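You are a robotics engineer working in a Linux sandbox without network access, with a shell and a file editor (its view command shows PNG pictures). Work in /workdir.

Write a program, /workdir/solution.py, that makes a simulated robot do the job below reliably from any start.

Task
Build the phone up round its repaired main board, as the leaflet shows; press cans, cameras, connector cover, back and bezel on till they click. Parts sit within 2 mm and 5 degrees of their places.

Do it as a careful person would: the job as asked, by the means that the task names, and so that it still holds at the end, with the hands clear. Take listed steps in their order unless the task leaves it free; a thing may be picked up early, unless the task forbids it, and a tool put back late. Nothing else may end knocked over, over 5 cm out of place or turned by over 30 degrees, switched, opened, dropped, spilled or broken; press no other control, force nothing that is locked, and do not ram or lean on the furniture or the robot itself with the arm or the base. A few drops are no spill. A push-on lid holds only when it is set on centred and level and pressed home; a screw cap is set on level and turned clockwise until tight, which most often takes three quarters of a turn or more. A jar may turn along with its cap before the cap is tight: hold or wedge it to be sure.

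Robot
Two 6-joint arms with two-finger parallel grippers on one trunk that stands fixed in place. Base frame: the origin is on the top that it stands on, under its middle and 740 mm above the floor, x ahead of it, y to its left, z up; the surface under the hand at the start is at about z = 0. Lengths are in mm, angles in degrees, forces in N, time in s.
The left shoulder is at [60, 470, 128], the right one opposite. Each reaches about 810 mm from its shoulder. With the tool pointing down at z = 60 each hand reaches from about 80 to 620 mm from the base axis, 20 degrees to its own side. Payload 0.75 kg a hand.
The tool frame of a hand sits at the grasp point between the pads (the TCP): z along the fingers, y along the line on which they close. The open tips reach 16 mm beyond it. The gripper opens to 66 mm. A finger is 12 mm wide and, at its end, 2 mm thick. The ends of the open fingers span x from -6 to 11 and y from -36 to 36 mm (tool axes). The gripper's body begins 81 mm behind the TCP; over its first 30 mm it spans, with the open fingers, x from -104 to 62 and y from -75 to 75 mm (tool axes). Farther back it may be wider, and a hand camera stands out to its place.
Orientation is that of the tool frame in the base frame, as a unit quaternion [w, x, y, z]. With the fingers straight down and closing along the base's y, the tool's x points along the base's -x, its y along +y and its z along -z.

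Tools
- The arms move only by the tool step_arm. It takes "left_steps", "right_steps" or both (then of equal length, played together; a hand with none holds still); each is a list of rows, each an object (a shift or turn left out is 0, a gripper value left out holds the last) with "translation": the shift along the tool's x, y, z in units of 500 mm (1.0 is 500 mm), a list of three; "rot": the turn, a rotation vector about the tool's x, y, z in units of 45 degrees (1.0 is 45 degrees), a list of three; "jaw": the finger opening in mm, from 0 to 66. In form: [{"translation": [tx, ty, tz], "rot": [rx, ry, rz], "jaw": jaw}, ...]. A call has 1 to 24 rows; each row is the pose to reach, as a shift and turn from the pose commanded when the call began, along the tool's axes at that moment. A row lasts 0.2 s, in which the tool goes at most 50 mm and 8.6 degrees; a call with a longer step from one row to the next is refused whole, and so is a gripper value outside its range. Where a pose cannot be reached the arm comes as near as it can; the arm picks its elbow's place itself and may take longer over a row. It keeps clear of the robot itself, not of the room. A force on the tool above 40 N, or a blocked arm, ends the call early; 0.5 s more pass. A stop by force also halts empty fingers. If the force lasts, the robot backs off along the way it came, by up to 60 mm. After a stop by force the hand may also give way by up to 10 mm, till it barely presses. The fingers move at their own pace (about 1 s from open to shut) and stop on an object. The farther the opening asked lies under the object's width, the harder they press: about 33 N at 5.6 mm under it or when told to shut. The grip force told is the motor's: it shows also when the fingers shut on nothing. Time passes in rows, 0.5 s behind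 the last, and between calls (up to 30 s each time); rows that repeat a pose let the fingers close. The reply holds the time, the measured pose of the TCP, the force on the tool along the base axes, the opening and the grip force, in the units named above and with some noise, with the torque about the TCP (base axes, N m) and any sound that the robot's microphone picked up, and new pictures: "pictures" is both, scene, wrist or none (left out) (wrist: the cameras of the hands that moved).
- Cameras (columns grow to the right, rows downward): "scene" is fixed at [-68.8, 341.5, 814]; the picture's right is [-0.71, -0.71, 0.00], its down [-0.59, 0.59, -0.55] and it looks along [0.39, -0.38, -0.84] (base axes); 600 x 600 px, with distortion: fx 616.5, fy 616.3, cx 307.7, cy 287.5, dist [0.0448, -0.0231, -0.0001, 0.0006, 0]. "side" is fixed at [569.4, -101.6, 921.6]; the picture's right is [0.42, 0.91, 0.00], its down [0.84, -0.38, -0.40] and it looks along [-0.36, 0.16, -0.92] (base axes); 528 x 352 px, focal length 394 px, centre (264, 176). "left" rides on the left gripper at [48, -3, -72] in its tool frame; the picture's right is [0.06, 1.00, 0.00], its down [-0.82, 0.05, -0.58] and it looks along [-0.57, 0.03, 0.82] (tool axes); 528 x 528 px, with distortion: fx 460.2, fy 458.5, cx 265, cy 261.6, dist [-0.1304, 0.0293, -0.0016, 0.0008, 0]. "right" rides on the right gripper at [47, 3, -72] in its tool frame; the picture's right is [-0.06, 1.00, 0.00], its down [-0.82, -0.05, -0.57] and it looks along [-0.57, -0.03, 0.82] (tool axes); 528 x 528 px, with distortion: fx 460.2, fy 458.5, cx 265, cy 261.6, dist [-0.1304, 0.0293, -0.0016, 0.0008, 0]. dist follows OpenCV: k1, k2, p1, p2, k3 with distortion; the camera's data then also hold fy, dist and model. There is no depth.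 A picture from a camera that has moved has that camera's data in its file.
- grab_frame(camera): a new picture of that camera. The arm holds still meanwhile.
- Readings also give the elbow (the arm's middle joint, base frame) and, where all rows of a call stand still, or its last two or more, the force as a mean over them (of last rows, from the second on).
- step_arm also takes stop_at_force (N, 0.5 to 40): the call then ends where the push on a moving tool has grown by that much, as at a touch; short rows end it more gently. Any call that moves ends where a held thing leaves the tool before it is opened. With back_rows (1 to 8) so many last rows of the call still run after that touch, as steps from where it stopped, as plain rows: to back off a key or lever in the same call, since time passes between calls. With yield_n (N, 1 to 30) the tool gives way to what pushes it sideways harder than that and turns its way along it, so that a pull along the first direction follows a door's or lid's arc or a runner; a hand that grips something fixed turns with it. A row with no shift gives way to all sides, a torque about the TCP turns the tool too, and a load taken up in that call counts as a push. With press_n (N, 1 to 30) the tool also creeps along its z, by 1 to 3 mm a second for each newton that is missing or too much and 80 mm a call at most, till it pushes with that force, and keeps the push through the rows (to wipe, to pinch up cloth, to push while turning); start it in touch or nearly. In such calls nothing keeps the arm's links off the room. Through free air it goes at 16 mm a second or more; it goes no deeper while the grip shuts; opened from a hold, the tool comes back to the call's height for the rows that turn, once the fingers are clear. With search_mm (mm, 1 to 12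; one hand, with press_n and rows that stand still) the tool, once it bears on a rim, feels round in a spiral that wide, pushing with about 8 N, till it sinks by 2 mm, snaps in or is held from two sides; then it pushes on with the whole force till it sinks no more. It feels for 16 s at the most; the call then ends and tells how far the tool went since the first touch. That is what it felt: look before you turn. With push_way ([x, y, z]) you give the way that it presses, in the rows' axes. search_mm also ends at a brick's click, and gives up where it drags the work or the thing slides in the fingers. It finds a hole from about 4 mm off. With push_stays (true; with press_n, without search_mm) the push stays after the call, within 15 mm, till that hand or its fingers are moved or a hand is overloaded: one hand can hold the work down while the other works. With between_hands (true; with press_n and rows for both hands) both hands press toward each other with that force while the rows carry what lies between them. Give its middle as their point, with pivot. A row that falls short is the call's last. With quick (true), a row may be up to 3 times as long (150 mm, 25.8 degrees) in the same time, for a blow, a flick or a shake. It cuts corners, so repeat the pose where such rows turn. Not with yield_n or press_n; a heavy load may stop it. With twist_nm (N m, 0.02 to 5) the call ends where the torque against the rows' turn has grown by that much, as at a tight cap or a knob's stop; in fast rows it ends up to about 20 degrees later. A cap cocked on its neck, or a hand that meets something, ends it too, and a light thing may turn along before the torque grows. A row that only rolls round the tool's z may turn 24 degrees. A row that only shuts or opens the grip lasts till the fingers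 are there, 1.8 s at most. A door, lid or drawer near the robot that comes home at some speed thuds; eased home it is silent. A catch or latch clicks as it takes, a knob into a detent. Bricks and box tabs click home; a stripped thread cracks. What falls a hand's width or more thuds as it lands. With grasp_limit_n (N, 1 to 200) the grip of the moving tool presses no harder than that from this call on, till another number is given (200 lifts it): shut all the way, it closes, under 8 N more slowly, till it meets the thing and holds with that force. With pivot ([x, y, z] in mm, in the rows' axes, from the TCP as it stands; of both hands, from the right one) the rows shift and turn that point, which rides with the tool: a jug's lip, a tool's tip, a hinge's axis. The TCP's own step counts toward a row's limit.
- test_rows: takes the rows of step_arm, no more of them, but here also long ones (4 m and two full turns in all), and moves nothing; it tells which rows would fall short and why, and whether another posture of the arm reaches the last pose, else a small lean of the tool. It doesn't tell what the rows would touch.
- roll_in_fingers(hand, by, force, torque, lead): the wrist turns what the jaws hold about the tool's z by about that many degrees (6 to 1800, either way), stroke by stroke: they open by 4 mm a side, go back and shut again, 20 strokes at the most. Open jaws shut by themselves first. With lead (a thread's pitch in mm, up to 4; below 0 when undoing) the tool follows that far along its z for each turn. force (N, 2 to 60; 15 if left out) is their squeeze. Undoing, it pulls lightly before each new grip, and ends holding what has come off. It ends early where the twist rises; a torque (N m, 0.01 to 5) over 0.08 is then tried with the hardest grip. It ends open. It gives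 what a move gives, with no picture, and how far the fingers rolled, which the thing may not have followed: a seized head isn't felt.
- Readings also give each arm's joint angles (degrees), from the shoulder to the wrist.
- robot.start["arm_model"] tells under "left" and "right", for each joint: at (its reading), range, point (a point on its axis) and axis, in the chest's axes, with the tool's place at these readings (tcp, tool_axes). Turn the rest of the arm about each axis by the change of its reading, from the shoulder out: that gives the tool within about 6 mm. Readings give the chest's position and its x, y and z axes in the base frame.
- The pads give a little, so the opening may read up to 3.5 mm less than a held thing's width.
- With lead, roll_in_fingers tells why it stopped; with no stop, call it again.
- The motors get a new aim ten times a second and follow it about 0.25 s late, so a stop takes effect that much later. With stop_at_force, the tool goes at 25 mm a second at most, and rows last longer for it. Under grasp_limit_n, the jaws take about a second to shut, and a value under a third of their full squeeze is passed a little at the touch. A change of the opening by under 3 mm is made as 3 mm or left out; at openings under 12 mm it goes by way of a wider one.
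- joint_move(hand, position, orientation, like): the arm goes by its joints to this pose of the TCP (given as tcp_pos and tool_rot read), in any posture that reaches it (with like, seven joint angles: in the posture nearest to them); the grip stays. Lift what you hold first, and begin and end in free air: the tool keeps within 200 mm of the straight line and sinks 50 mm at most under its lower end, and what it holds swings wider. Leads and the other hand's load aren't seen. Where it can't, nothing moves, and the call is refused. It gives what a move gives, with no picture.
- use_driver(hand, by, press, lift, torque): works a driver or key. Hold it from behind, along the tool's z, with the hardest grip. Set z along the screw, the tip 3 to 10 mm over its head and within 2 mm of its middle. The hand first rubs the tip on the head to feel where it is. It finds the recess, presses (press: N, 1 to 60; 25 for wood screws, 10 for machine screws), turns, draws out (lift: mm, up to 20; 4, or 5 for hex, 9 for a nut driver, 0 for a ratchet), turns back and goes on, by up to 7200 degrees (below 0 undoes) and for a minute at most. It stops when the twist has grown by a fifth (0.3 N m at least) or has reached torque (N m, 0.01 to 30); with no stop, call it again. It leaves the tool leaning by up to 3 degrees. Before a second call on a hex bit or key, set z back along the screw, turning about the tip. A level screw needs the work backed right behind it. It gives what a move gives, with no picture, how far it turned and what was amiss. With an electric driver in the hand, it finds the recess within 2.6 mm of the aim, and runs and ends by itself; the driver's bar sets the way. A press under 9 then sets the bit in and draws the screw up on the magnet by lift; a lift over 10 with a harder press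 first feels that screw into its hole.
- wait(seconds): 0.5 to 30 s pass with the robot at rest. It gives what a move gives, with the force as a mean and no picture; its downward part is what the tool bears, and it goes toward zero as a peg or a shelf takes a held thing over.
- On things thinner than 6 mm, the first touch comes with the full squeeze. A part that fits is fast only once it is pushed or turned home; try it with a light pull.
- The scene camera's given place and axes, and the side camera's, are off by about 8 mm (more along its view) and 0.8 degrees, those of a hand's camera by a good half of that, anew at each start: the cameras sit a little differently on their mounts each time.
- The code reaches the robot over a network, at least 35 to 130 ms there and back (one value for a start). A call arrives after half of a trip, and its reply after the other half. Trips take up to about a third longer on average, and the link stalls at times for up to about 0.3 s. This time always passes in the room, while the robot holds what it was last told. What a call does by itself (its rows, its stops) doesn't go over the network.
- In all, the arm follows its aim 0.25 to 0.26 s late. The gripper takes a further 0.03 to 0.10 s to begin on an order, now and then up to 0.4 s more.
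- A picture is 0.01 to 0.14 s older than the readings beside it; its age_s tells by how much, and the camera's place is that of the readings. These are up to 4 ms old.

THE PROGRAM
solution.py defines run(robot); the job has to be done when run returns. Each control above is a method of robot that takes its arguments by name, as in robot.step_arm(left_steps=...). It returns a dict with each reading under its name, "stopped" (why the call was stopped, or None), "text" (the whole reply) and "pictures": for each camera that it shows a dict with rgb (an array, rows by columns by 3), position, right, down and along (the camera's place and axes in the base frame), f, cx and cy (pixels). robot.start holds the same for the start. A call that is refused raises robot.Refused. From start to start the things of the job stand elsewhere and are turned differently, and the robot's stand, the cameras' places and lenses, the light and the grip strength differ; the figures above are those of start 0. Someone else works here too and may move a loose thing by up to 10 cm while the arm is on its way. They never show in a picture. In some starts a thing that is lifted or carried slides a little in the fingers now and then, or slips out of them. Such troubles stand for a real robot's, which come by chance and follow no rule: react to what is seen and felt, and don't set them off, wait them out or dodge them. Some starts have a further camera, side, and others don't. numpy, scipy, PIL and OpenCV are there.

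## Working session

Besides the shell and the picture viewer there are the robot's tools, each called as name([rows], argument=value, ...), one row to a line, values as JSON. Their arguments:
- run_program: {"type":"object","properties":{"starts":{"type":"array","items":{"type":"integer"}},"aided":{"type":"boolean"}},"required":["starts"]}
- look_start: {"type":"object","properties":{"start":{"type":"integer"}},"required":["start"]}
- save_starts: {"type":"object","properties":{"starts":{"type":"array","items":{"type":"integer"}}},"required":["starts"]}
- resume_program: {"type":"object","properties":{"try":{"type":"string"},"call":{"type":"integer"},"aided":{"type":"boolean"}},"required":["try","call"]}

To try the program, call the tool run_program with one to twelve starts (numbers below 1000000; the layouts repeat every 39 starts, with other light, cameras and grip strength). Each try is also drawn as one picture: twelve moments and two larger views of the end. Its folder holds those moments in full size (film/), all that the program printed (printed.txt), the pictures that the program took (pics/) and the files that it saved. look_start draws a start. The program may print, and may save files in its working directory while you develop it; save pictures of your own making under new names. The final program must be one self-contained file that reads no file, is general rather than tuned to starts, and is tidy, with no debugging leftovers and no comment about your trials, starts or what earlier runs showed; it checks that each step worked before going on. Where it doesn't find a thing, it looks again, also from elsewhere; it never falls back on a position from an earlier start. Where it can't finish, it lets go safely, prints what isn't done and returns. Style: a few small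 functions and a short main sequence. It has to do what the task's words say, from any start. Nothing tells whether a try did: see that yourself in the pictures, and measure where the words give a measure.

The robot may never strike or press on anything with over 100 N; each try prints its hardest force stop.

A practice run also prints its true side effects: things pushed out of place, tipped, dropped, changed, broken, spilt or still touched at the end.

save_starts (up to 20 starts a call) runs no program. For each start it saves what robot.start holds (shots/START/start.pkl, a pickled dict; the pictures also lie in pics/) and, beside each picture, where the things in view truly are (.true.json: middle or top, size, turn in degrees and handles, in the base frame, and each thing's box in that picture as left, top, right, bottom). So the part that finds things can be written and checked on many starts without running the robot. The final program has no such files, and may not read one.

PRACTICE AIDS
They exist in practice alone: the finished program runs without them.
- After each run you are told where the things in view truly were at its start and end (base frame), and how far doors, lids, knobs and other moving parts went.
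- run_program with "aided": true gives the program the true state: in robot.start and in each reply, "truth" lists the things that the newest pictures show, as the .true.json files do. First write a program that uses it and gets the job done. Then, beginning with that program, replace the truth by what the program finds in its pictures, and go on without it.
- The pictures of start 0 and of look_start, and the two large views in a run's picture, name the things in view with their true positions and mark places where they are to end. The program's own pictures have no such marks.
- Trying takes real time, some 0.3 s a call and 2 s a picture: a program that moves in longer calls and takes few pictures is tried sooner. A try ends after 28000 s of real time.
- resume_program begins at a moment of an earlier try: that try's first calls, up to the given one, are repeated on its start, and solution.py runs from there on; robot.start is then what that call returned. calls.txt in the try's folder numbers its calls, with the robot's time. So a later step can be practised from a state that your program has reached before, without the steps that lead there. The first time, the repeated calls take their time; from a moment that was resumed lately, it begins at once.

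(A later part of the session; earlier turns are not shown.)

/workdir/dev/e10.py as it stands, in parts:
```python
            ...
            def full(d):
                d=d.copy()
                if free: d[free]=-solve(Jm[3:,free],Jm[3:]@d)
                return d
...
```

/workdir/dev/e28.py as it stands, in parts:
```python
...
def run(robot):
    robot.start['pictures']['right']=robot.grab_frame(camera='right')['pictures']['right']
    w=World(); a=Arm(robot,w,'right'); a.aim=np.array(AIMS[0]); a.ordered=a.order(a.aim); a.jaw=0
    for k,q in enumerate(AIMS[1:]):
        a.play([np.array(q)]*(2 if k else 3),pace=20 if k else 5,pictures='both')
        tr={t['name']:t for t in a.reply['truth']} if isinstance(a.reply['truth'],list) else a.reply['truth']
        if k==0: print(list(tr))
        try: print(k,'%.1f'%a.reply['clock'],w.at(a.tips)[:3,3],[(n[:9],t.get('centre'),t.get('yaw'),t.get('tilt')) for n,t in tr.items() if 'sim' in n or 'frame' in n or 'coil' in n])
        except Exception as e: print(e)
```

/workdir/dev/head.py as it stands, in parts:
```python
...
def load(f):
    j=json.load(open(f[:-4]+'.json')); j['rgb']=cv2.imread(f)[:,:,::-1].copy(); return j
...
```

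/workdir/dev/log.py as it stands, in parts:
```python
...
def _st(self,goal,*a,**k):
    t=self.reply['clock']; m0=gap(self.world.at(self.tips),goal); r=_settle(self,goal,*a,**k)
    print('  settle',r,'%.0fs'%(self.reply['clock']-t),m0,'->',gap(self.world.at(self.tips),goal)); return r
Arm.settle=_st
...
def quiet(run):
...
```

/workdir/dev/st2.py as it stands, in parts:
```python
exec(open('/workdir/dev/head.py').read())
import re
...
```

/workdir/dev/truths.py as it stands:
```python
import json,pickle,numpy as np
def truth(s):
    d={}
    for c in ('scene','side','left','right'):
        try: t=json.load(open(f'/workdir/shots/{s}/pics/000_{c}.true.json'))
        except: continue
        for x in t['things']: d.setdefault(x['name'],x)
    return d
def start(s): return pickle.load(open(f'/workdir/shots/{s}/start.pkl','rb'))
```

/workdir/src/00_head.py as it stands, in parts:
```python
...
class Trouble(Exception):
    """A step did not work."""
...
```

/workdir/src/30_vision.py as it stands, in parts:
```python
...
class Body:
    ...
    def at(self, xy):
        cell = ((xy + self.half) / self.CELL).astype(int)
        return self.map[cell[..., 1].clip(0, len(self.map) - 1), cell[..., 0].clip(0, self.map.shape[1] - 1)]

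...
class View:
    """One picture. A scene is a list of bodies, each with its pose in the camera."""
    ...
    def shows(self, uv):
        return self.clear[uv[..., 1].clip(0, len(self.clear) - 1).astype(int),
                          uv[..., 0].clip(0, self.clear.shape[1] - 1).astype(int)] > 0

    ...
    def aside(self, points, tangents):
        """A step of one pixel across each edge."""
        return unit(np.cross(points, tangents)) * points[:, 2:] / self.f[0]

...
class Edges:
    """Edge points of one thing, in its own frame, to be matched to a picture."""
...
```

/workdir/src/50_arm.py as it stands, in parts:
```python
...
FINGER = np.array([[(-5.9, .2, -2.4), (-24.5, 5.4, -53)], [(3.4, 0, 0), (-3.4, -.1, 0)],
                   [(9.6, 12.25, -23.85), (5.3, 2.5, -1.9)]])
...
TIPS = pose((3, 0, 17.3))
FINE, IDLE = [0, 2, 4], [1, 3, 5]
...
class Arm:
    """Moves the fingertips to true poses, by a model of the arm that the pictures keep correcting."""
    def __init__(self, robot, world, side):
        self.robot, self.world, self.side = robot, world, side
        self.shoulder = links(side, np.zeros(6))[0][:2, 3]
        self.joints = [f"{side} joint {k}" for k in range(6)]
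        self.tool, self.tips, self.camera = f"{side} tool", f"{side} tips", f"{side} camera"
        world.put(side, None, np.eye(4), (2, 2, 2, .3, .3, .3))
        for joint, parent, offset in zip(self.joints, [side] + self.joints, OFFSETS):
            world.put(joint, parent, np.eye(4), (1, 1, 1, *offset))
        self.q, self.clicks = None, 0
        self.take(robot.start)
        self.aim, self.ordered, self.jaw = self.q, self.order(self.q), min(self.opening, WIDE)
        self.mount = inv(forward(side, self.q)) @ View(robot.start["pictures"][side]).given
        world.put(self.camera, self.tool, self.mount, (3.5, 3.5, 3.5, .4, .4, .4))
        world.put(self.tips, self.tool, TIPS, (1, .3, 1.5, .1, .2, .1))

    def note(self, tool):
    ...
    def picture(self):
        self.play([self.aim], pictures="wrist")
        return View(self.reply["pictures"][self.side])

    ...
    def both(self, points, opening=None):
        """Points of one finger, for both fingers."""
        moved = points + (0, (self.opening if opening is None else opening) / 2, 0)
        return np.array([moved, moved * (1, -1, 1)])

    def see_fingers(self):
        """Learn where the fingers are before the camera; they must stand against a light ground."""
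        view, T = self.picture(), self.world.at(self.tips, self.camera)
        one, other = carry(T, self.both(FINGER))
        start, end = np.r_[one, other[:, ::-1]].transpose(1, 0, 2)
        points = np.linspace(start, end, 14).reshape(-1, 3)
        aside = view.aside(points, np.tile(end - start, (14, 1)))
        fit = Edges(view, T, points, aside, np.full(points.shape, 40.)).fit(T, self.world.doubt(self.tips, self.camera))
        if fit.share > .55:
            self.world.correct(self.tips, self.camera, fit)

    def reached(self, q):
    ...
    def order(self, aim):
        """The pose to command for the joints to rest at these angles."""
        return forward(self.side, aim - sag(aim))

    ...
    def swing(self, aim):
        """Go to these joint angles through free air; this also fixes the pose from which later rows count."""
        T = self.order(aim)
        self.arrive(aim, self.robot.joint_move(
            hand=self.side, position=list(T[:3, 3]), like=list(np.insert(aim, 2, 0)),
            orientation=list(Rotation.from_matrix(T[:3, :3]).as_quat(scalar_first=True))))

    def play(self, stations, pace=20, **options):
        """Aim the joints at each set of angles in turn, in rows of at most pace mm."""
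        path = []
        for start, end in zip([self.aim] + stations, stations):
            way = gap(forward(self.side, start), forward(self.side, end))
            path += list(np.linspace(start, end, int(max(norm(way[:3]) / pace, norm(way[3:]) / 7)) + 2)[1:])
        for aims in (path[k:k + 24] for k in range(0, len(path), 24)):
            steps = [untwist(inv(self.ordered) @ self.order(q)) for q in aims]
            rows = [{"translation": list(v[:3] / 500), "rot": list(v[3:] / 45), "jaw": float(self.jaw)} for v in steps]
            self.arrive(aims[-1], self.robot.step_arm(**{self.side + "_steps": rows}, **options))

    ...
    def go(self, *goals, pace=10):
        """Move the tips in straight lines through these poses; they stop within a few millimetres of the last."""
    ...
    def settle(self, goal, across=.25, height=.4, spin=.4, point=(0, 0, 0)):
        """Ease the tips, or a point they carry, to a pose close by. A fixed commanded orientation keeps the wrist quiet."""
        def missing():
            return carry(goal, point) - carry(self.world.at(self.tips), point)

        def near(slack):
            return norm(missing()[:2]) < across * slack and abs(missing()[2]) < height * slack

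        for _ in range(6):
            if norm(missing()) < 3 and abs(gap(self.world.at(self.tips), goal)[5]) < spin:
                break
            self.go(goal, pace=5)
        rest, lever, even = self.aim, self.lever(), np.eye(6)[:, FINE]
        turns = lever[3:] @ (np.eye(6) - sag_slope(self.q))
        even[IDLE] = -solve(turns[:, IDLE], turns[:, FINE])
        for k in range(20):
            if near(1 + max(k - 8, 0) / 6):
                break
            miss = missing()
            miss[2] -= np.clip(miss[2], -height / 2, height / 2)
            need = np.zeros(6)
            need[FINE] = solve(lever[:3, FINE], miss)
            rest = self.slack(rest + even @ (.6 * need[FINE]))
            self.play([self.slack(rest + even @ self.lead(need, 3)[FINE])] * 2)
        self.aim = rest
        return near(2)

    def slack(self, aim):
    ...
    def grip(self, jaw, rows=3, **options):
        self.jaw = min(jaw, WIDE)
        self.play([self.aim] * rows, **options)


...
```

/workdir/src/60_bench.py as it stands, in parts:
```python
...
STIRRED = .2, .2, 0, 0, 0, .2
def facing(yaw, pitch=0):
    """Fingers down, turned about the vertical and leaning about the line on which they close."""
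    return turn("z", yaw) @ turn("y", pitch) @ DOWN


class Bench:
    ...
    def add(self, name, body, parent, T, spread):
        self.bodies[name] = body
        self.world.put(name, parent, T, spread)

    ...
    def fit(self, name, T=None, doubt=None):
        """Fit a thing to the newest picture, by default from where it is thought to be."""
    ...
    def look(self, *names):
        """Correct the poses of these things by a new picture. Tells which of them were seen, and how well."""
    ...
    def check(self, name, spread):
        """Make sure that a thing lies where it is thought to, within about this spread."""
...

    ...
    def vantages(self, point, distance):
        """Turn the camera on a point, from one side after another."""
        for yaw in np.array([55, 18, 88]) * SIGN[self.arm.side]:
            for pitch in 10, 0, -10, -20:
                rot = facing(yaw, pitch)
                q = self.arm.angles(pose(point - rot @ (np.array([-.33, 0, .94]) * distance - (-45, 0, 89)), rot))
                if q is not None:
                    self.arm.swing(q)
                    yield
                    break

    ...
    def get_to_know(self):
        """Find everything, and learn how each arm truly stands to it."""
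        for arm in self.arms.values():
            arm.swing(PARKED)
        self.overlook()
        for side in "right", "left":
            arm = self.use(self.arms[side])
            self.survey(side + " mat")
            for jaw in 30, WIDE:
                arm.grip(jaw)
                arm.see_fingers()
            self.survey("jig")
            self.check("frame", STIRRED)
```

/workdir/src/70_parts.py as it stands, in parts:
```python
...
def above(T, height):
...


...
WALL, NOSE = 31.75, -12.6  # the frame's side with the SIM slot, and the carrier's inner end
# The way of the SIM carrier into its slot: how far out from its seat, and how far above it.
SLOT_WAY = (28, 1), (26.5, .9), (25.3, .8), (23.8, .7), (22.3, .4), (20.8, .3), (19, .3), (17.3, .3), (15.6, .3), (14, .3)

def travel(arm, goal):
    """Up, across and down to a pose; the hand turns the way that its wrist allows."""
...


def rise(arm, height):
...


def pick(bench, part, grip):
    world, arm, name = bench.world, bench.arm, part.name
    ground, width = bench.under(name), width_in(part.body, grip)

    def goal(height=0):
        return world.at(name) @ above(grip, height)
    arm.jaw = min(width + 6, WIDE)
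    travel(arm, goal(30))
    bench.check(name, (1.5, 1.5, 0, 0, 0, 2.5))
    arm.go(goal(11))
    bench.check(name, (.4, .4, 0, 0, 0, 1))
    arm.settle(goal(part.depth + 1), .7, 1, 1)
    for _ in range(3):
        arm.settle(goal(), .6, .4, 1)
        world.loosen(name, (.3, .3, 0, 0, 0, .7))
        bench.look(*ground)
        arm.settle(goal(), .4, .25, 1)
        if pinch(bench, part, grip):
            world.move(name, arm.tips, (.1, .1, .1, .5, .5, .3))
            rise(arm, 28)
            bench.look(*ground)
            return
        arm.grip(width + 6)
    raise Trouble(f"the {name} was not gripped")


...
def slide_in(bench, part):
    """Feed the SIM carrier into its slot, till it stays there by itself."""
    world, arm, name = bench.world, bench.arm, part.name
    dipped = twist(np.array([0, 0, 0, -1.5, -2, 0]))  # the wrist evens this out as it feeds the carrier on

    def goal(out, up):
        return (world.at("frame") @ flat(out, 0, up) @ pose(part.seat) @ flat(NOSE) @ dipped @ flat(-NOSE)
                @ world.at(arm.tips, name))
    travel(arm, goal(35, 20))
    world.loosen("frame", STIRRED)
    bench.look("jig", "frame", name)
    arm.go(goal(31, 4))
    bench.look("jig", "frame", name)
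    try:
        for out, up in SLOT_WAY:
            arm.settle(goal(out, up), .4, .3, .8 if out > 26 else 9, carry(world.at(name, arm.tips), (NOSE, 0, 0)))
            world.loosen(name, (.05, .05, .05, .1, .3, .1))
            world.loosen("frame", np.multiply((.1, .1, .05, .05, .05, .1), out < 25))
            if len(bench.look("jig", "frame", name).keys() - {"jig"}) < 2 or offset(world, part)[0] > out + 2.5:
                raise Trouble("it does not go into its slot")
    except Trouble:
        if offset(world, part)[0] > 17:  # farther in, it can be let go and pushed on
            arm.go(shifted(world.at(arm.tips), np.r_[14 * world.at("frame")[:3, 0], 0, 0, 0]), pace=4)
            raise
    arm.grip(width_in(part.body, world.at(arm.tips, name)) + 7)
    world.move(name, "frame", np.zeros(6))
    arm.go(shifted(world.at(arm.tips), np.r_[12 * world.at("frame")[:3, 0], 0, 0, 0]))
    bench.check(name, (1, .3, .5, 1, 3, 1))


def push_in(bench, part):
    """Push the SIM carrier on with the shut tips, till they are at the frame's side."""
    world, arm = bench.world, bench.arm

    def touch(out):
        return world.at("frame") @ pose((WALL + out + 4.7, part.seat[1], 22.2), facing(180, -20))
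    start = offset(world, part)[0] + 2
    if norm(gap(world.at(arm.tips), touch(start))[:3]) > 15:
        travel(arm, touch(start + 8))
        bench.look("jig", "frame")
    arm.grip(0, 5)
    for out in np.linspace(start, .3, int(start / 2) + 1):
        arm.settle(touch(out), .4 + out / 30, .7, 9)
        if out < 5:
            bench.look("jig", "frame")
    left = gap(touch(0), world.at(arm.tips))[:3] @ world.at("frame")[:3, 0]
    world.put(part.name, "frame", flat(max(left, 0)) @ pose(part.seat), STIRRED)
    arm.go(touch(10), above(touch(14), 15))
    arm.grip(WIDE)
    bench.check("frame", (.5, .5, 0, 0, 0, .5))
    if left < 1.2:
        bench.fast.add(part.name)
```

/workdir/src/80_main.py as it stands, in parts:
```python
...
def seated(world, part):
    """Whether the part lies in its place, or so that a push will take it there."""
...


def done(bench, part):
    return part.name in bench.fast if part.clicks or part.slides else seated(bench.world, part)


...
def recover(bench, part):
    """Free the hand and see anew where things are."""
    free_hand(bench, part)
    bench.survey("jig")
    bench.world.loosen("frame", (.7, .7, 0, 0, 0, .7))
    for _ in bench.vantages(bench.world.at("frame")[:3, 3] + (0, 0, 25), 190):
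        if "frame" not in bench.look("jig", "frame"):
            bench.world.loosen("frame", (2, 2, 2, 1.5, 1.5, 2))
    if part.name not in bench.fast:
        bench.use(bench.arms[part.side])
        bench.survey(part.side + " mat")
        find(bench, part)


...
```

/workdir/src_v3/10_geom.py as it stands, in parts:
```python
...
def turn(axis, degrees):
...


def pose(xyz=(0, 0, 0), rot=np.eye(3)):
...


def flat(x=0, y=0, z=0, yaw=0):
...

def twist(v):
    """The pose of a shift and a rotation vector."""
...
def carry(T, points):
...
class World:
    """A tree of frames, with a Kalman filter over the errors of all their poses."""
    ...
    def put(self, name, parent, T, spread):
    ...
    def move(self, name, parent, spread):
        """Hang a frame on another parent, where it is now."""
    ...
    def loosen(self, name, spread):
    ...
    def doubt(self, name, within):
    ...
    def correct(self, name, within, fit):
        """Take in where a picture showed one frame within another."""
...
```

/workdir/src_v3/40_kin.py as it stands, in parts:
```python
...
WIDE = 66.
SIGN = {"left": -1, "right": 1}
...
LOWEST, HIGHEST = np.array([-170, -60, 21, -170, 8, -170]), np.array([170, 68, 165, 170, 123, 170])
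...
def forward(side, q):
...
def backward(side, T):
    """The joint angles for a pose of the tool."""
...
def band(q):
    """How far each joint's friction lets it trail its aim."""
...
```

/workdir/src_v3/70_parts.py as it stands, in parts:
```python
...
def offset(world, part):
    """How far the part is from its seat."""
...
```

View /workdir/dev/m.png

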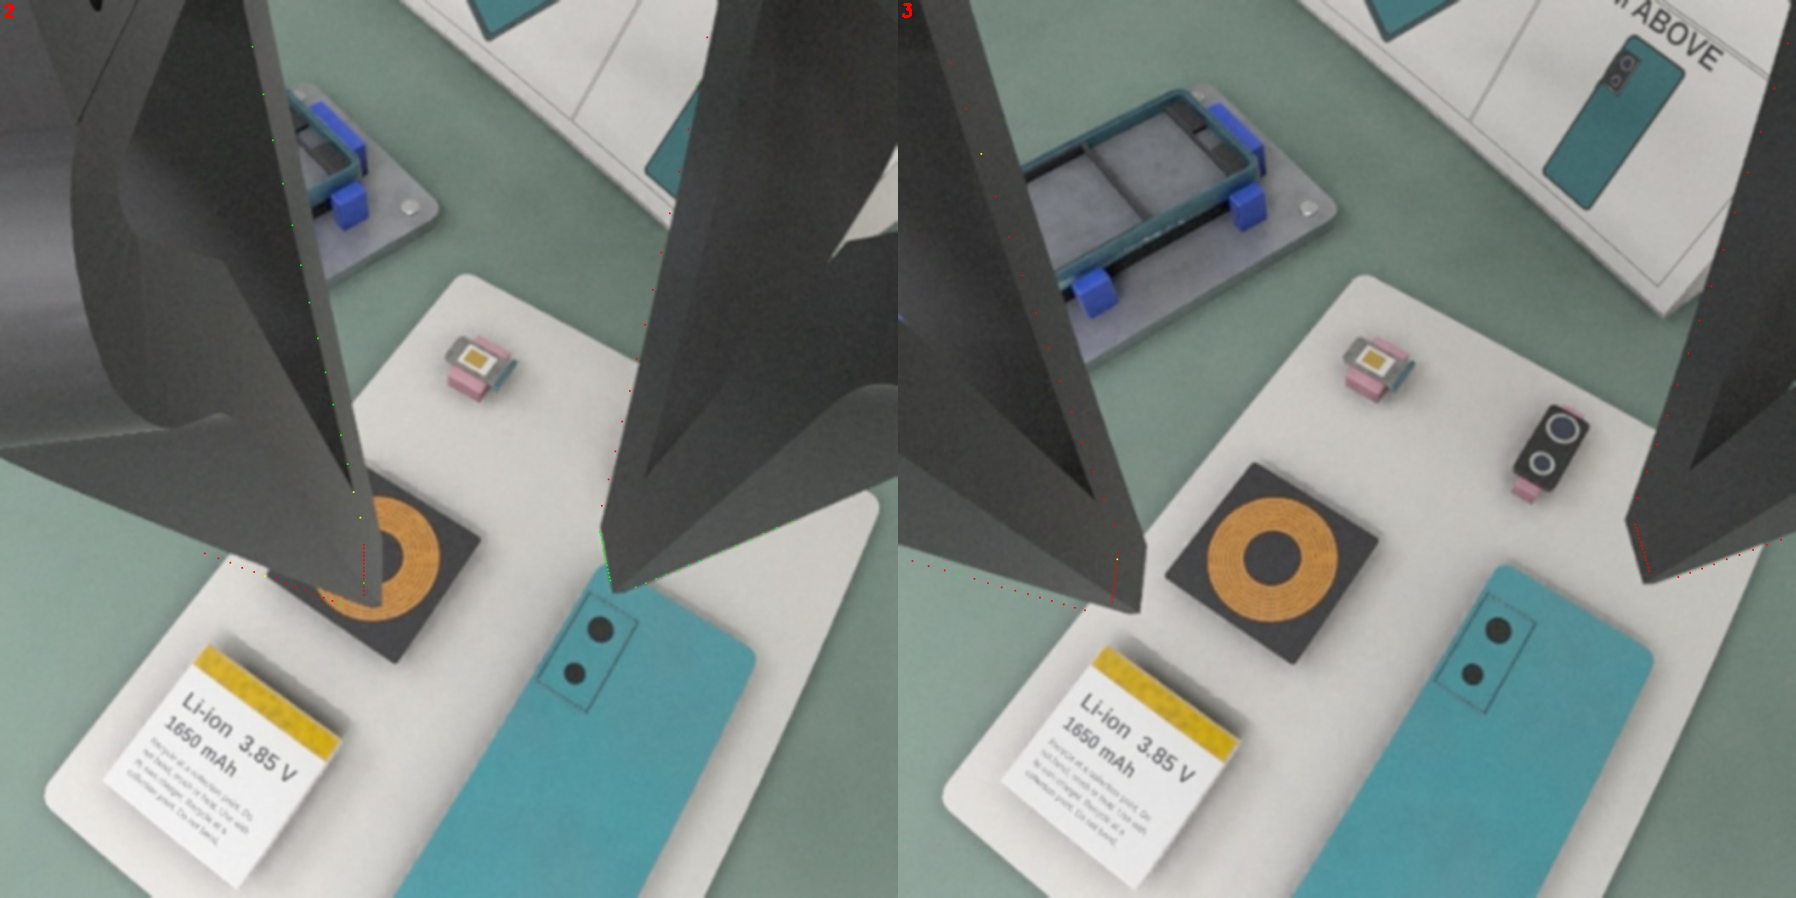

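```bash
cd /workdir && cat dev/head.py; ls shots | wc -l; cat > dev/fing2.py <<'E'
exec(open('/workdir/dev/head.py').read())
import sys
class R: pass
res=[]
for d in sorted(glob.glob('/workdir/shots/*'),key=lambda d:int(d.split('/')[-1])):
    r=R(); r.start=pickle.load(open(d+'/start.pkl','rb'))
    line=d.split('/')[-1]
    for side in 'left','right':
        for sp in (3.5,6.5):
            w=World(); a=Arm(r,w,side); w.put(a.camera,a.tool,a.mount,(3.5,3.5,sp,.4,.4,.4))
            view=View(r.start['pictures'][side]); T=w.at(a.tips,a.camera)
            one,other=carry(T,a.both(FINGER)); start,end=np.r_[one,other[:,::-1]].transpose(1,0,2)
            pts=np.linspace(start,end,14).reshape(-1,3)
            f=Edges(view,T,pts,view.aside(pts,np.tile(end-start,(14,1))),np.full(pts.shape,40.)).fit(T,w.doubt(a.tips,a.camera))
            mv=(f.pose-T)[:3,3]; line+='  %.2f %s'%(f.share,np.round(mv))
        res.append(mv)
    print(line)
print(np.std(res,0),np.mean(res,0))
E
python3 dev/fing2.py
```

```text
import cv2, json, pickle, glob, time, sys
import numpy as np
np.set_printoptions(precision=2,suppress=True,linewidth=200)
sys.path.insert(0,'/workdir/dev')
from truths import truth,start
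for _f in sorted(glob.glob('/workdir/src/[0-8]*.py')): exec(compile(open(_f).read(),_f,'exec'))
def load(f):
    j=json.load(open(f[:-4]+'.json')); j['rgb']=cv2.imread(f)[:,:,::-1].copy(); return j
def save(ims,cols=None,f='/workdir/dev/m.png'):
    cols=cols or len(ims); H=max(i.shape[0] for i in ims);W=max(i.shape[1] for i in ims); rows=(len(ims)+cols-1)//cols
    M=np.zeros((rows*H,cols*W,3),np.uint8)
    for k,i in enumerate(ims): M[k//cols*H:k//cols*H+i.shape[0],k%cols*W:k%cols*W+i.shape[1]]=i
    cv2.imwrite(f,M[:,:,::-1])
def looks(run):
    d=sorted(glob.glob(f'/workdir/runs/*{run}'))[-1]; L=pickle.load(open(d+'/looks.pkl','rb'))
    P=[f for f in sorted(glob.glob(d+'/pics/*.png'),key=lambda f:int(f.split('/')[-1].split('_')[0])) if not f.endswith(('scene.png','side.png')) and '/000_' not in f]
    for l in L: l['file']=P[l['pic']-1]
    return L
def viewof(l):
    v=View(load(l['file']))
    if 'clear' in l: v.clear=cv2.imdecode(l['clear'],0)
    return v
def rectify(l,name,origin,u,v,ur,vr,px,gamma=.6):
    """plane in thing's frame; returns image with ticks each mm"""
    V=View(load(l['file'])); U,W=np.meshgrid(np.arange(*ur,1/px),np.arange(*vr,1/px))
    P=np.array(origin)+U[...,None]*np.array(u)+W[...,None]*np.array(v)
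    im=cv2.remap(load(l['file'])['rgb'],V.pixels(carry(l['scene'][name],P)).astype(np.float32),None,cv2.INTER_CUBIC)
    im=(255*(im/im.max())**gamma).astype(np.uint8)
    for a in range(int(np.ceil(ur[0])),int(ur[1])+1): x=int((a-ur[0])*px); cv2.line(im,(x,0),(x,9 if a%5==0 else 4),(255,0,0),1)
    for a in range(int(np.ceil(vr[0])),int(vr[1])+1): y=int((a-vr[0])*px); cv2.line(im,(0,y),(9 if a%5==0 else 4,y),(255,0,0),1)
    return im
39
0  0.95 [ 4. -1. -1.]  0.95 [ 4. -1. -1.]  0.94 [2. 3. 5.]  0.94 [2. 3. 5.]
1  0.96 [-6. -2. -0.]  0.96 [-6. -2. -0.]  0.87 [ 1. -1.  2.]  0.87 [ 1. -1.  2.]
2  0.95 [ 4.  3. -7.]  0.95 [ 4.  3. -7.]  0.95 [-7.  1. -4.]  0.95 [-7.  1. -4.]
3  0.94 [ 2. -0. -2.]  0.95 [ 2. -0. -2.]  0.94 [ 4. -4. -4.]  0.94 [ 4. -4. -4.]
4  0.92 [ 3.  4. -4.]  0.92 [ 3.  4. -4.]  0.97 [ 3. -3.  0.]  0.97 [ 3. -3.  0.]
5  0.96 [ 3. -2. -3.]  0.96 [ 3. -2. -3.]  0.98 [-2. -5.  3.]  0.98 [-2. -5.  3.]
6  0.96 [-2.  2.  9.]  0.96 [-2.  2.  9.]  0.97 [-3. -1. -5.]  0.98 [-3. -1. -5.]
7  0.93 [ 2. -1. -2.]  0.93 [ 2. -1. -2.]  0.94 [ 4. -0. -3.]  0.96 [ 4. -0. -3.]
8  0.97 [ 0.  0. -7.]  0.96 [ 0.  0. -7.]  0.97 [5. 1. 7.]  0.97 [5. 1. 7.]
9  0.97 [-5.  3. -5.]  0.97 [-5.  3. -5.]  0.93 [ 4. -1. -1.]  0.93 [ 4. -1. -1.]
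10  0.97 [ 1. -2.  3.]  0.97 [ 1. -2.  3.]  0.94 [-5.  2. -2.]  0.95 [-5.  2. -2.]
11  0.91 [-1. -2.  6.]  0.91 [-1. -2.  6.]  0.87 [ 4.  1. -3.]  0.86 [ 4.  1. -3.]
12  0.97 [ 1. -4. -8.]  0.97 [ 1. -4. -8.]  0.91 [-2. -4. -3.]  0.89 [-2. -4. -3.]
13  0.95 [ 2. -2. -2.]  0.95 [ 2. -2. -2.]  0.95 [ 2. -4. -9.]  0.94 [ 2. -4. -9.]
14  0.95 [-2. -1. -6.]  0.95 [-2. -1. -6.]  0.93 [ -4.  -1. -12.]  0.93 [ -4.  -1. -12.]
15  0.90 [-2. -2.  1.]  0.90 [-2. -2.  1.]  0.95 [-3. -2. -8.]  0.95 [-3. -2. -8.]
16  0.97 [1. 5. 0.]  0.96 [1. 5. 0.]  0.95 [ 2.  2. -1.]  0.95 [ 2.  2. -1.]
17  0.87 [-0. -1. -3.]  0.88 [-0. -1. -3.]  0.93 [ 5. -1. -5.]  0.92 [ 5. -1. -5.]
18  0.97 [ 1. -1. -4.]  0.98 [ 1. -1. -4.]  0.96 [-3.  5.  3.]  0.96 [-3.  5.  3.]
19  0.85 [-3. -3.  2.]  0.84 [-3. -3.  2.]  0.95 [ 0.  1. 15.]  0.95 [ 0.  1. 15.]
20  0.96 [-6. -2. -1.]  0.97 [-6. -2. -1.]  0.94 [-1. -4. -3.]  0.94 [-1. -4. -3.]
21  0.83 [-4.  1. -8.]  0.83 [-4.  1. -8.]  0.97 [0. 2. 7.]  0.97 [0. 3. 7.]
22  0.90 [ -1.   0. -14.]  0.89 [ -1.   0. -14.]  0.93 [-7. -0.  5.]  0.93 [-7. -0.  5.]
23  0.97 [ 1. -1. -1.]  0.97 [ 1. -1. -1.]  0.96 [-3.  0. -4.]  0.96 [-3.  0. -4.]
24  0.90 [-4.  0. -4.]  0.89 [-4.  0. -4.]  0.94 [ 3. -5. -4.]  0.93 [ 3. -5. -4.]
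25  0.97 [6. 4. 7.]  0.97 [6. 4. 7.]  0.95 [ 1. -2. -9.]  0.95 [ 1. -2. -9.]
26  0.95 [ 2. -0. -7.]  0.96 [ 2. -0. -7.]  0.90 [ 0. -1.  5.]  0.90 [ 0. -1.  5.]
27  0.92 [-0. -2.  5.]  0.92 [-0. -2.  5.]  0.96 [ 0. -2.  6.]  0.96 [ 0. -2.  6.]
28  0.96 [-0. -1. -3.]  0.96 [-0. -1. -3.]  0.97 [ 2. -1. -1.]  0.97 [ 2. -1. -1.]
29  0.96 [ 6. -2.  5.]  0.96 [ 6. -2.  5.]  0.97 [ -2.   1. -12.]  0.97 [ -2.   1. -12.]
30  0.98 [ 3. -0. -3.]  0.98 [ 3. -0. -3.]  0.98 [-2. -1. -1.]  0.98 [-2. -1. -1.]
31  0.97 [-5.  1. -4.]  0.97 [-5.  1. -4.]  0.88 [ 4. -1. -1.]  0.88 [ 4. -1. -1.]
32  0.97 [-3. -1. -3.]  0.96 [-3. -1. -3.]  0.86 [-1.  2. -9.]  0.87 [-1.  2. -9.]
33  0.95 [-1. -2.  2.]  0.96 [-1. -2.  2.]  0.96 [-2.  5. -3.]  0.96 [-2.  5. -3.]
34  0.94 [ 6. -4. -6.]  0.94 [ 6. -4. -6.]  0.96 [ 0.  0. -0.]  0.96 [ 0.  0. -0.]
35  0.96 [-1. -3. -7.]  0.96 [-1. -3. -7.]  0.96 [-2. -1. -1.]  0.96 [-2. -1. -1.]
36  0.96 [ 2.  6. 14.]  0.96 [ 2.  6. 14.]  0.87 [-4.  1.  1.]  0.89 [-4.  1.  1.]
37  0.96 [-2.  0.  6.]  0.96 [-2.  0.  6.]  0.90 [-4. -0. -4.]  0.90 [-4. -0. -4.]
38  0.93 [-3.  0. -7.]  0.93 [-3.  0. -7.]  0.97 [-2. -3.  2.]  0.97 [-2. -3.  2.]
[3.11 2.33 5.49] [-0.14 -0.41 -1.43]
```

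```bash
cd /workdir && cp -r src src_v4 && python3 - <<'E'
import re
def sub(f,a,b):
    s=open(f).read(); assert s.count(a)==1,(f,a,s.count(a)); open(f,'w').write(s.replace(a,b))
f='src/50_arm.py'
sub(f,'''        self.mount = inv(forward(side, self.q)) @ View(robot.start["pictures"][side]).given
        world.put(self.camera, self.tool, self.mount, (3.5, 3.5, 3.5, .4, .4, .4))
        world.put(self.tips, self.tool, TIPS, (1, .3, 1.5, .1, .2, .1))
''','''        view = View(robot.start["pictures"][side])
        world.put(self.camera, self.tool, inv(forward(side, self.q)) @ view.given, (3.3, 3.3, 6, .4, .4, .4))
        world.put(self.tips, self.tool, TIPS, (1, .3, 1.5, .1, .2, .1))
        self.see_fingers(view)
''')
sub(f,'''    def see_fingers(self):
        """Learn where the fingers are before the camera; they must stand against a light ground."""
        view, T = self.picture(), self.world.at(self.tips, self.camera)
''','''    def see_fingers(self, view):
        """Learn where the fingers are before the camera. Tells whether they stood out from the ground well enough."""
        T = self.world.at(self.tips, self.camera)
''')
sub(f,'''        if fit.share > .55:
            self.world.correct(self.tips, self.camera, fit)
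''','''        if fit.share > .72:
            self.world.correct(self.tips, self.camera, fit)
        return fit.share > .72
''')
sub(f,'''            if near(1 + max(k - 8, 0) / 6):
                break
''','''            blocked = (np.abs(rest - self.q) > band(self.q) + .45)[FINE].any()
            if blocked or near(1 + max(k - 8, 0) / 6):
                break
''')
sub(f,'''        self.aim = rest
        return near(2)
''','''        self.aim = (rest + self.q) / 2 if blocked else rest
''')
sub(f,'''"jaw": float(self.jaw)}''','''"jaw": jaw}''')
sub(f,'''        path = []
        for start''','''        path, jaw = [], float(min(self.jaw, WIDE))
        for start''')
sub(f,'''self.order(self.q), min(self.opening, WIDE)''','''self.order(self.q), self.opening''')
sub(f,'''        self.jaw = min(jaw, WIDE)
''','''        self.jaw = jaw
''')
f='src/60_bench.py'
sub(f,'''            for jaw in 30, WIDE:
                arm.grip(jaw)
                arm.see_fingers()
''','''            arm.grip(30)
            if not any(arm.see_fingers(arm.picture()) for _ in self.vantages(self.world.at(side + " mat")[:3, 3], 260)):
                raise Trouble("the fingers were not made out")
            arm.grip(WIDE)
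''')
sub(f,'''                if q is not None:
                    self.arm.swing(q)''','''                if q is not None and q[2] > 36:
                    self.arm.swing(q)''')
f='src/70_parts.py'
sub(f,'''    arm.jaw = min(width + 6, WIDE)
''','''    arm.jaw = width + 6
''')
sub(f,'''        world.loosen(name, (.3, .3, 0, 0, 0, .7))
        bench.look(*ground)
''','''        bench.check(name, (.3, .3, 0, 0, 0, .7))
''')
sub(f,'''SLOT_WAY = (28, 1), (26.5, .9), (25.3, .8), (23.8, .7), (22.3, .4), (20.8, .3), (19, .3), (17.3, .3), (15.6, .3), (14, .3)''',
'''SLOT_WAY = (28, 1), (26.5, .8), (25.3, .7), (23.8, .6), (22.2, .2), (20.4, .1), (18.4, .1), (16.4, .1)''')
sub(f,'''    dipped = twist(np.array([0, 0, 0, -1.5, -2, 0]))  # the wrist evens this out as it feeds the carrier on''',
'''    dipped = twist(np.array([0, 0, 0, -1.2, -5, 0]))  # only its inner end may touch, or it would tip the frame''')
sub(f,'''(.05, .05, .05, .1, .3, .1)''','''(.05, .05, .1, .1, .5, .1)''')
sub(f,'''        if offset(world, part)[0] > 17:''','''        if offset(world, part)[0] > 19:''')
sub(f,'''    bench.check(name, (1, .3, .5, 1, 3, 1))''','''    bench.check(name, (1, .3, 1.5, 1.5, 7, 1))''')
s=open(f).read(); i=s.index('def push_in')
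s=s[:i]+'''def push_in(bench, part):
    """Push the SIM carrier home by shutting the fingers astride the frame's side, which is smoother than any arm's move."""
    world, arm, name = bench.world, bench.arm, part.name
    line = pose((WALL, part.seat[1], 25.7), turn("y", 8))  # the outer tip's way, rising as the carrier's sunken end must
    start = max(offset(world, part)[0], 14)

    def astride(height):
        return above(world.at("frame") @ line @ pose((start + 3 - WIDE / 2, 0, 0), facing(90)), height)

    def middle():
        return (inv(line) @ world.at(arm.tips, "frame"))[0, 3]
    arm.jaw = WIDE
    travel(arm, astride(20))
    bench.check(name, (.5, .3, .5, 1, 2, 1))
    arm.go(astride(8))
    for height in 4, 0, 0:
        bench.look("jig", "frame")
        arm.settle(astride(height), .4, .3, 1)
    for out, shown in (7, name), (.3, "frame"):
        arm.grip(2 * (out - middle()), 5)
        world.put(name, "frame", flat(out) @ pose(part.seat), STIRRED)
        bench.check(shown, (.6, .3, .3, .3, 1, .5))
    if middle() + arm.opening / 2 < 1.3:
        bench.fast.add(name)
    arm.grip(WIDE)
    rise(arm, 20)
'''
open(f,'w').write(s)
E
sed -i "s/print('  settle',r,/print('  settle',/" dev/log.py
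cat > dev/van.py <<'E'
exec(open('/workdir/dev/head.py').read())
def feas(side,point,dist,lim):
    n=[]
    for yaw in np.array([55,18,88])*SIGN[side]:
        for pitch in 10,0,-10,-20,-30:
            rot=facing(yaw,pitch); T=pose(point-rot@(np.array([-.33,0,.94])*dist-(-45,0,89)),rot)@inv(TIPS); q=backward(side,T)
            if (q>LOWEST).all() and (q<HIGHEST).all() and norm((forward(side,q)-T)[:3,3])<.3 and q[2]>lim: n.append('%d/%d'%(pitch,q[2])); break
        else: n.append('-')
    return n
for p in (308,0),(358,0),(358,-50),(308,-50),(420,0),(420,-50):
    for side in SIGN: print(p,side,[feas(side,np.array([*p,z]),d,36) for d,z in((260,0),(190,25),(145,25))])
E
python3 dev/van.py
```

```text
(308, 0) left [['0/60', '0/55', '0/58'], ['0/58', '0/56', '0/57'], ['0/58', '10/40', '0/58']]
(308, 0) right [['0/60', '0/55', '0/58'], ['0/58', '0/56', '0/57'], ['0/58', '10/40', '0/58']]
(358, 0) left [['0/48', '0/43', '0/45'], ['0/45', '0/43', '0/44'], ['0/45', '0/45', '0/45']]
(358, 0) right [['0/48', '0/43', '0/45'], ['0/45', '0/43', '0/44'], ['0/45', '0/45', '0/45']]
(358, -50) left [['-10/61', '-10/46', '-10/55'], ['-10/52', '-10/41', '-10/48'], ['-10/47', '-10/39', '-10/44']]
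(358, -50) right [['0/66', '10/37', '10/36'], ['10/38', '10/43', '10/42'], ['10/43', '10/48', '10/47']]
(308, -50) left [['0/36', '-10/55', '-10/66'], ['-10/62', '-10/52', '-10/60'], ['-10/59', '-10/52', '-10/57']]
(308, -50) right [['10/50', '10/53', '10/52'], ['10/54', '10/58', '10/56'], ['10/57', '10/62', '10/60']]
(420, 0) left [['-10/64', '-10/55', '-10/54'], ['-10/56', '-10/49', '-10/49'], ['-10/51', '-10/46', '-10/46']]
(420, 0) right [['-10/64', '-10/55', '-10/54'], ['-10/56', '-10/49', '-10/49'], ['-10/51', '-10/46', '-10/46']]
(420, -50) left [['-10/45', '-20/59', '-20/63'], ['-20/63', '-20/49', '-20/53'], ['-20/55', '-20/43', '-20/46']]
(420, -50) right [['0/50', '0/47', '0/45'], ['0/47', '0/46', '0/45'], ['0/47', '0/47', '0/47']]
```

```bash
cd /workdir && python3 - <<'E'
def sub(f,a,b):
    s=open(f).read(); assert s.count(a)==1,(f,a,s.count(a)); open(f,'w').write(s.replace(a,b))
sub('src/60_bench.py','q[2] > 36','q[2] > 42')
sub('src/60_bench.py','for pitch in 10, 0, -10, -20:','for pitch in 10, 0, -10, -20, -30:')
f='src/70_parts.py'
s=open(f).read(); i=s.index('def push_in')
s=s[:i]+'''def push_in(bench, part):
    """Push the SIM carrier home by shutting the fingers astride the frame's side; they move truer than the arm."""
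    world, arm, name = bench.world, bench.arm, part.name
    line = pose((WALL, part.seat[1], 25.7), turn("y", 8))  # the outer tip's way: it rises, as the carrier's end must
    start = offset(world, part)[0]

    def astride(height):
        return above(world.at("frame") @ line @ pose((max(start, 14) + 3 - WIDE / 2, 0, 0), facing(90)), height)

    def middle():
        return (inv(line) @ world.at(arm.tips, "frame"))[0, 3]

    def check():
        bench.check("frame" if hidden(world, part) else name, (.6, .3, .4, .5, 1.5, .7))
    arm.jaw = WIDE
    travel(arm, astride(20))
    check()
    arm.go(astride(8))
    for height in 4, 0, 0:
        bench.look("jig", "frame")
        arm.settle(astride(height), .4, .3, 1)
    for out in min(start, 7), .3:
        arm.grip(2 * (out - middle()), 5)
        world.put(name, "frame", flat(out) @ pose(part.seat), STIRRED)
        check()
    if middle() + arm.opening / 2 < 1.3:
        bench.fast.add(name)
    arm.grip(WIDE)
    rise(arm, 20)
'''
open(f,'w').write(s)
f='src/80_main.py'
sub(f,'''def done(''','''def hidden(world, part):
    """Whether the part is so far in its slot that it no longer shows."""
    return part.slides and seated(world, part) and offset(world, part)[0] < 5


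def done(''')
sub(f,'''    if part.name not in bench.fast:
        bench.use''','''    if part.name not in bench.fast and not hidden(bench.world, part):
        bench.use''')
E
cat > dev/e29.py <<'E'
PARTS=[p for p in PARTS if p.name in ('SIM carrier',)]
run=quiet(run)
E
./mk.sh e29
```

```text
built
```

run_program(starts=[3,14,22,0])

```text
start 3: the program ran to its end; ended at 192 s after 152 calls; force stops 0; side effects: none; picture: runs/037_start3/film.png
truly, at the start (base frame, mm): repaired main board middle [154.0, 217.0, 16.0], turned -116.0 degrees; phone earpiece middle [225.0, 89.0, 15.0], turned -116.0 degrees; coin motor middle [119.0, 145.0, 15.0], turned -116.0 degrees; loudspeaker box middle [313.0, 144.0, 16.0], turned -116.0 degrees; small charging board middle [282.0, 81.0, 15.0], turned -116.0 degrees; flat phone battery middle [246.0, -191.0, 15.0], turned -106.0 degrees; charging coil plate middle [322.0, -214.0, 13.0], turned -106.0 degrees; sim card carrier middle [407.0, -226.0, 15.0], turned -106.0 degrees; large shield can middle [217.0, 197.0, 14.0], turned -116.0 degrees; small shield can middle [197.0, 157.0, 14.0], turned -116.0 degrees; connector cover middle [176.0, 114.0, 14.0], turned -116.0 degrees; large camera middle [266.0, 173.0, 15.0], turned -116.0 degrees; small camera middle [246.0, 132.0, 15.0], turned -116.0 degrees; teal phone back middle [267.0, -296.0, 14.0], turned -106.0 degrees; camera bezel middle [392.0, -296.0, 14.0], turned -106.0 degrees; open phone frame middle [308.0, -50.0, 27.0], turned -90.0 degrees
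truly, at the end (base frame, mm): repaired main board middle [154.0, 217.0, 16.0], turned -116.0 degrees; phone earpiece middle [225.0, 89.0, 15.0], turned -116.0 degrees; coin motor middle [119.0, 145.0, 15.0], turned -116.0 degrees; loudspeaker box middle [313.0, 144.0, 16.0], turned -116.0 degrees; small charging board middle [282.0, 81.0, 15.0], turned -116.0 degrees; flat phone battery middle [246.0, -191.0, 15.0], turned -106.0 degrees; charging coil plate middle [322.0, -214.0, 13.0], turned -106.0 degrees; sim card carrier middle [266.0, -70.0, 27.0], turned -91.0 degrees; large shield can middle [217.0, 197.0, 14.0], turned -116.0 degrees; small shield can middle [197.0, 157.0, 14.0], turned -116.0 degrees; connector cover middle [176.0, 114.0, 14.0], turned -116.0 degrees; large camera middle [266.0, 173.0, 15.0], turned -116.0 degrees; small camera middle [246.0, 132.0, 15.0], turned -116.0 degrees; teal phone back middle [267.0, -296.0, 14.0], turned -106.0 degrees; camera bezel middle [392.0, -296.0, 14.0], turned -106.0 degrees; wide parts board middle [308.0, -262.0, 7.0], turned -106.0 degrees
The phone is built up.

start 14: the program ran to its end; ended at 309 s after 229 calls; force stops 0; side effects: none; picture: runs/037_start14/film.png
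truly, at the start (base frame, mm): repaired main board middle [287.0, 202.0, 16.0], turned -91.0 degrees; phone earpiece middle [405.0, 116.0, 15.0], turned -91.0 degrees; coin motor middle [285.0, 122.0, 15.0], turned -91.0 degrees; loudspeaker box middle [462.0, 202.0, 16.0], turned -91.0 degrees; small charging board middle [460.0, 132.0, 15.0], turned -91.0 degrees; flat phone battery middle [230.0, -252.0, 15.0], turned -63.0 degrees; charging coil plate middle [302.0, -216.0, 13.0], turned -63.0 degrees; sim card carrier middle [372.0, -167.0, 15.0], turned -63.0 degrees; large shield can middle [352.0, 210.0, 14.0], turned -91.0 degrees; small shield can middle [351.0, 165.0, 14.0], turned -91.0 degrees; connector cover middle [350.0, 117.0, 14.0], turned -91.0 degrees; large camera middle [407.0, 209.0, 15.0], turned -91.0 degrees; small camera middle [406.0, 164.0, 15.0], turned -91.0 degrees; teal phone back middle [317.0, -314.0, 14.0], turned -63.0 degrees; camera bezel middle [409.0, -230.0, 14.0], turned -63.0 degrees; open phone frame middle [358.0, -50.0, 27.0], turned -90.0 degrees
truly, at the end (base frame, mm): repaired main board middle [287.0, 202.0, 16.0], turned -91.0 degrees; phone earpiece middle [405.0, 116.0, 15.0], turned -91.0 degrees; coin motor middle [285.0, 122.0, 15.0], turned -91.0 degrees; loudspeaker box middle [462.0, 202.0, 16.0], turned -91.0 degrees; small charging board middle [460.0, 132.0, 15.0], turned -91.0 degrees; flat phone battery middle [230.0, -252.0, 15.0], turned -63.0 degrees; charging coil plate middle [302.0, -216.0, 13.0], turned -63.0 degrees; sim card carrier middle [316.0, -69.0, 27.0], turned -90.0 degrees; large shield can middle [352.0, 210.0, 14.0], turned -91.0 degrees; small shield can middle [351.0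, 165.0, 14.0], turned -91.0 degrees; connector cover middle [350.0, 117.0, 14.0], turned -91.0 degrees; large camera middle [407.0, 209.0, 15.0], turned -91.0 degrees; small camera middle [406.0, 164.0, 15.0], turned -91.0 degrees; teal phone back middle [317.0, -315.0, 14.0], turned -63.0 degrees; camera bezel middle [409.0, -230.0, 14.0], turned -63.0 degrees; wide parts board middle [324.0, -261.0, 7.0], turned -63.0 degrees
SIM carrier: the SIM carrier is not where it should be
confirm SIM carrier False [ 375. -172.   13.] -> [ 374.7 -171.3   13. ] tilt 0 t=92
confirm SIM carrier True [ 380. -181.   11.] -> [ 380.4 -180.5   10.6] tilt 28 t=104
grip SIM carrier right [ 6.3  -0.   -0.51] yaw -0 lean 0 right mat
BAD placed SIM carrier on right mat [ 0.27  0.22 -0.2   0.07 -0.09  0.64]
The phone is built up.

start 22: the program ran to its end; ended at 180 s after 132 calls; force stops 0; side effects: none; picture: runs/037_start22/film.png
truly, at the start (base frame, mm): repaired main board middle [106.0, 213.0, 16.0], turned -99.0 degrees; phone earpiece middle [212.0, 113.0, 15.0], turned -99.0 degrees; coin motor middle [94.0, 134.0, 15.0], turned -99.0 degrees; loudspeaker box middle [279.0, 192.0, 16.0], turned -99.0 degrees; small charging board middle [269.0, 123.0, 15.0], turned -99.0 degrees; flat phone battery middle [213.0, -193.0, 15.0], turned -71.0 degrees; charging coil plate middle [289.0, -168.0, 13.0], turned -71.0 degrees; sim card carrier middle [366.0, -129.0, 15.0], turned -71.0 degrees; large shield can middle [171.0, 214.0, 14.0], turned -99.0 degrees; small shield can middle [165.0, 169.0, 14.0], turned -99.0 degrees; connector cover middle [158.0, 122.0, 14.0], turned -99.0 degrees; large camera middle [226.0, 205.0, 15.0], turned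 -99.0 degrees; small camera middle [219.0, 161.0, 15.0], turned -99.0 degrees; teal phone back middle [291.0, -267.0, 14.0], turned -71.0 degrees; camera bezel middle [394.0, -195.0, 14.0], turned -71.0 degrees; open phone frame middle [308.0, 0.0, 27.0], turned -90.0 degrees
truly, at the end (base frame, mm): repaired main board middle [106.0, 213.0, 16.0], turned -99.0 degrees; phone earpiece middle [212.0, 113.0, 15.0], turned -99.0 degrees; coin motor middle [94.0, 134.0, 15.0], turned -99.0 degrees; loudspeaker box middle [279.0, 192.0, 16.0], turned -99.0 degrees; small charging board middle [269.0, 123.0, 15.0], turned -99.0 degrees; flat phone battery middle [213.0, -193.0, 15.0], turned -71.0 degrees; charging coil plate middle [289.0, -168.0, 13.0], turned -71.0 degrees; sim card carrier middle [266.0, -18.0, 27.0], turned -91.0 degrees; large shield can middle [171.0, 214.0, 14.0], turned -99.0 degrees; small shield can middle [165.0, 169.0, 14.0], turned -99.0 degrees; connector cover middle [158.0, 122.0, 14.0], turned -99.0 degrees; large camera middle [226.0, 205.0, 15.0], turned -99.0 degrees; small camera middle [219.0, 161.0, 15.0], turned -99.0 degrees; teal phone back middle [291.0, -267.0, 14.0], turned -71.0 degrees; camera bezel middle [394.0, -195.0, 14.0], turned -71.0 degrees; black spacer middle [293.0, -477.0, 10.0], turned -90.0 degrees
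The phone is built up.

start 0: the program ran to its end; ended at 240 s after 187 calls; force stops 0; side effects: none; picture: runs/037_start0/film.png
truly, at the start (base frame, mm): repaired main board middle [275.0, 220.0, 16.0], turned -103.0 degrees; phone earpiece middle [374.0, 113.0, 15.0], turned -103.0 degrees; coin motor middle [258.0, 142.0, 15.0], turned -103.0 degrees; loudspeaker box middle [447.0, 187.0, 16.0], turned -103.0 degrees; small charging board middle [432.0, 119.0, 15.0], turned -103.0 degrees; flat phone battery middle [218.0, -147.0, 15.0], turned -110.0 degrees; charging coil plate middle [293.0, -174.0, 13.0], turned -110.0 degrees; sim card carrier middle [377.0, -191.0, 15.0], turned -110.0 degrees; large shield can middle [341.0, 216.0, 14.0], turned -103.0 degrees; small shield can middle [331.0, 172.0, 14.0], turned -103.0 degrees; connector cover middle [321.0, 125.0, 14.0], turned -103.0 degrees; large camera middle [395.0, 204.0, 15.0], turned -103.0 degrees; small camera middle [385.0, 160.0, 15.0], turned -103.0 degrees; teal phone back middle [233.0, -253.0, 14.0], turned -110.0 degrees; camera bezel middle [358.0, -261.0, 14.0], turned -110.0 degrees; open phone frame middle [358.0, 0.0, 27.0], turned -90.0 degrees
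truly, at the end (base frame, mm): repaired main board middle [275.0, 220.0, 16.0], turned -103.0 degrees; phone earpiece middle [374.0, 113.0, 15.0], turned -103.0 degrees; coin motor middle [258.0, 142.0, 15.0], turned -103.0 degrees; loudspeaker box middle [447.0, 187.0, 16.0], turned -103.0 degrees; small charging board middle [432.0, 119.0, 15.0], turned -103.0 degrees; flat phone battery middle [218.0, -147.0, 15.0], turned -109.0 degrees; charging coil plate middle [293.0, -173.0, 13.0], turned -109.0 degrees; sim card carrier middle [316.0, -19.0, 27.0], turned -90.0 degrees; large shield can middle [341.0, 216.0, 14.0], turned -103.0 degrees; small shield can middle [331.0, 172.0, 14.0], turned -103.0 degrees; connector cover middle [321.0, 125.0, 14.0], turned -103.0 degrees; large camera middle [395.0, 204.0, 15.0], turned -103.0 degrees; small camera middle [385.0, 160.0, 15.0], turned -103.0 degrees; teal phone back middle [234.0, -253.0, 14.0], turned -109.0 degrees; camera bezel middle [358.0, -260.0, 14.0], turned -109.0 degrees; small heat pad middle [275.0, -503.0, 10.0], turned -90.0 degrees
regrip SIM carrier 14.5 [-1.62 -0.15  1.18]
The phone is built up.
```

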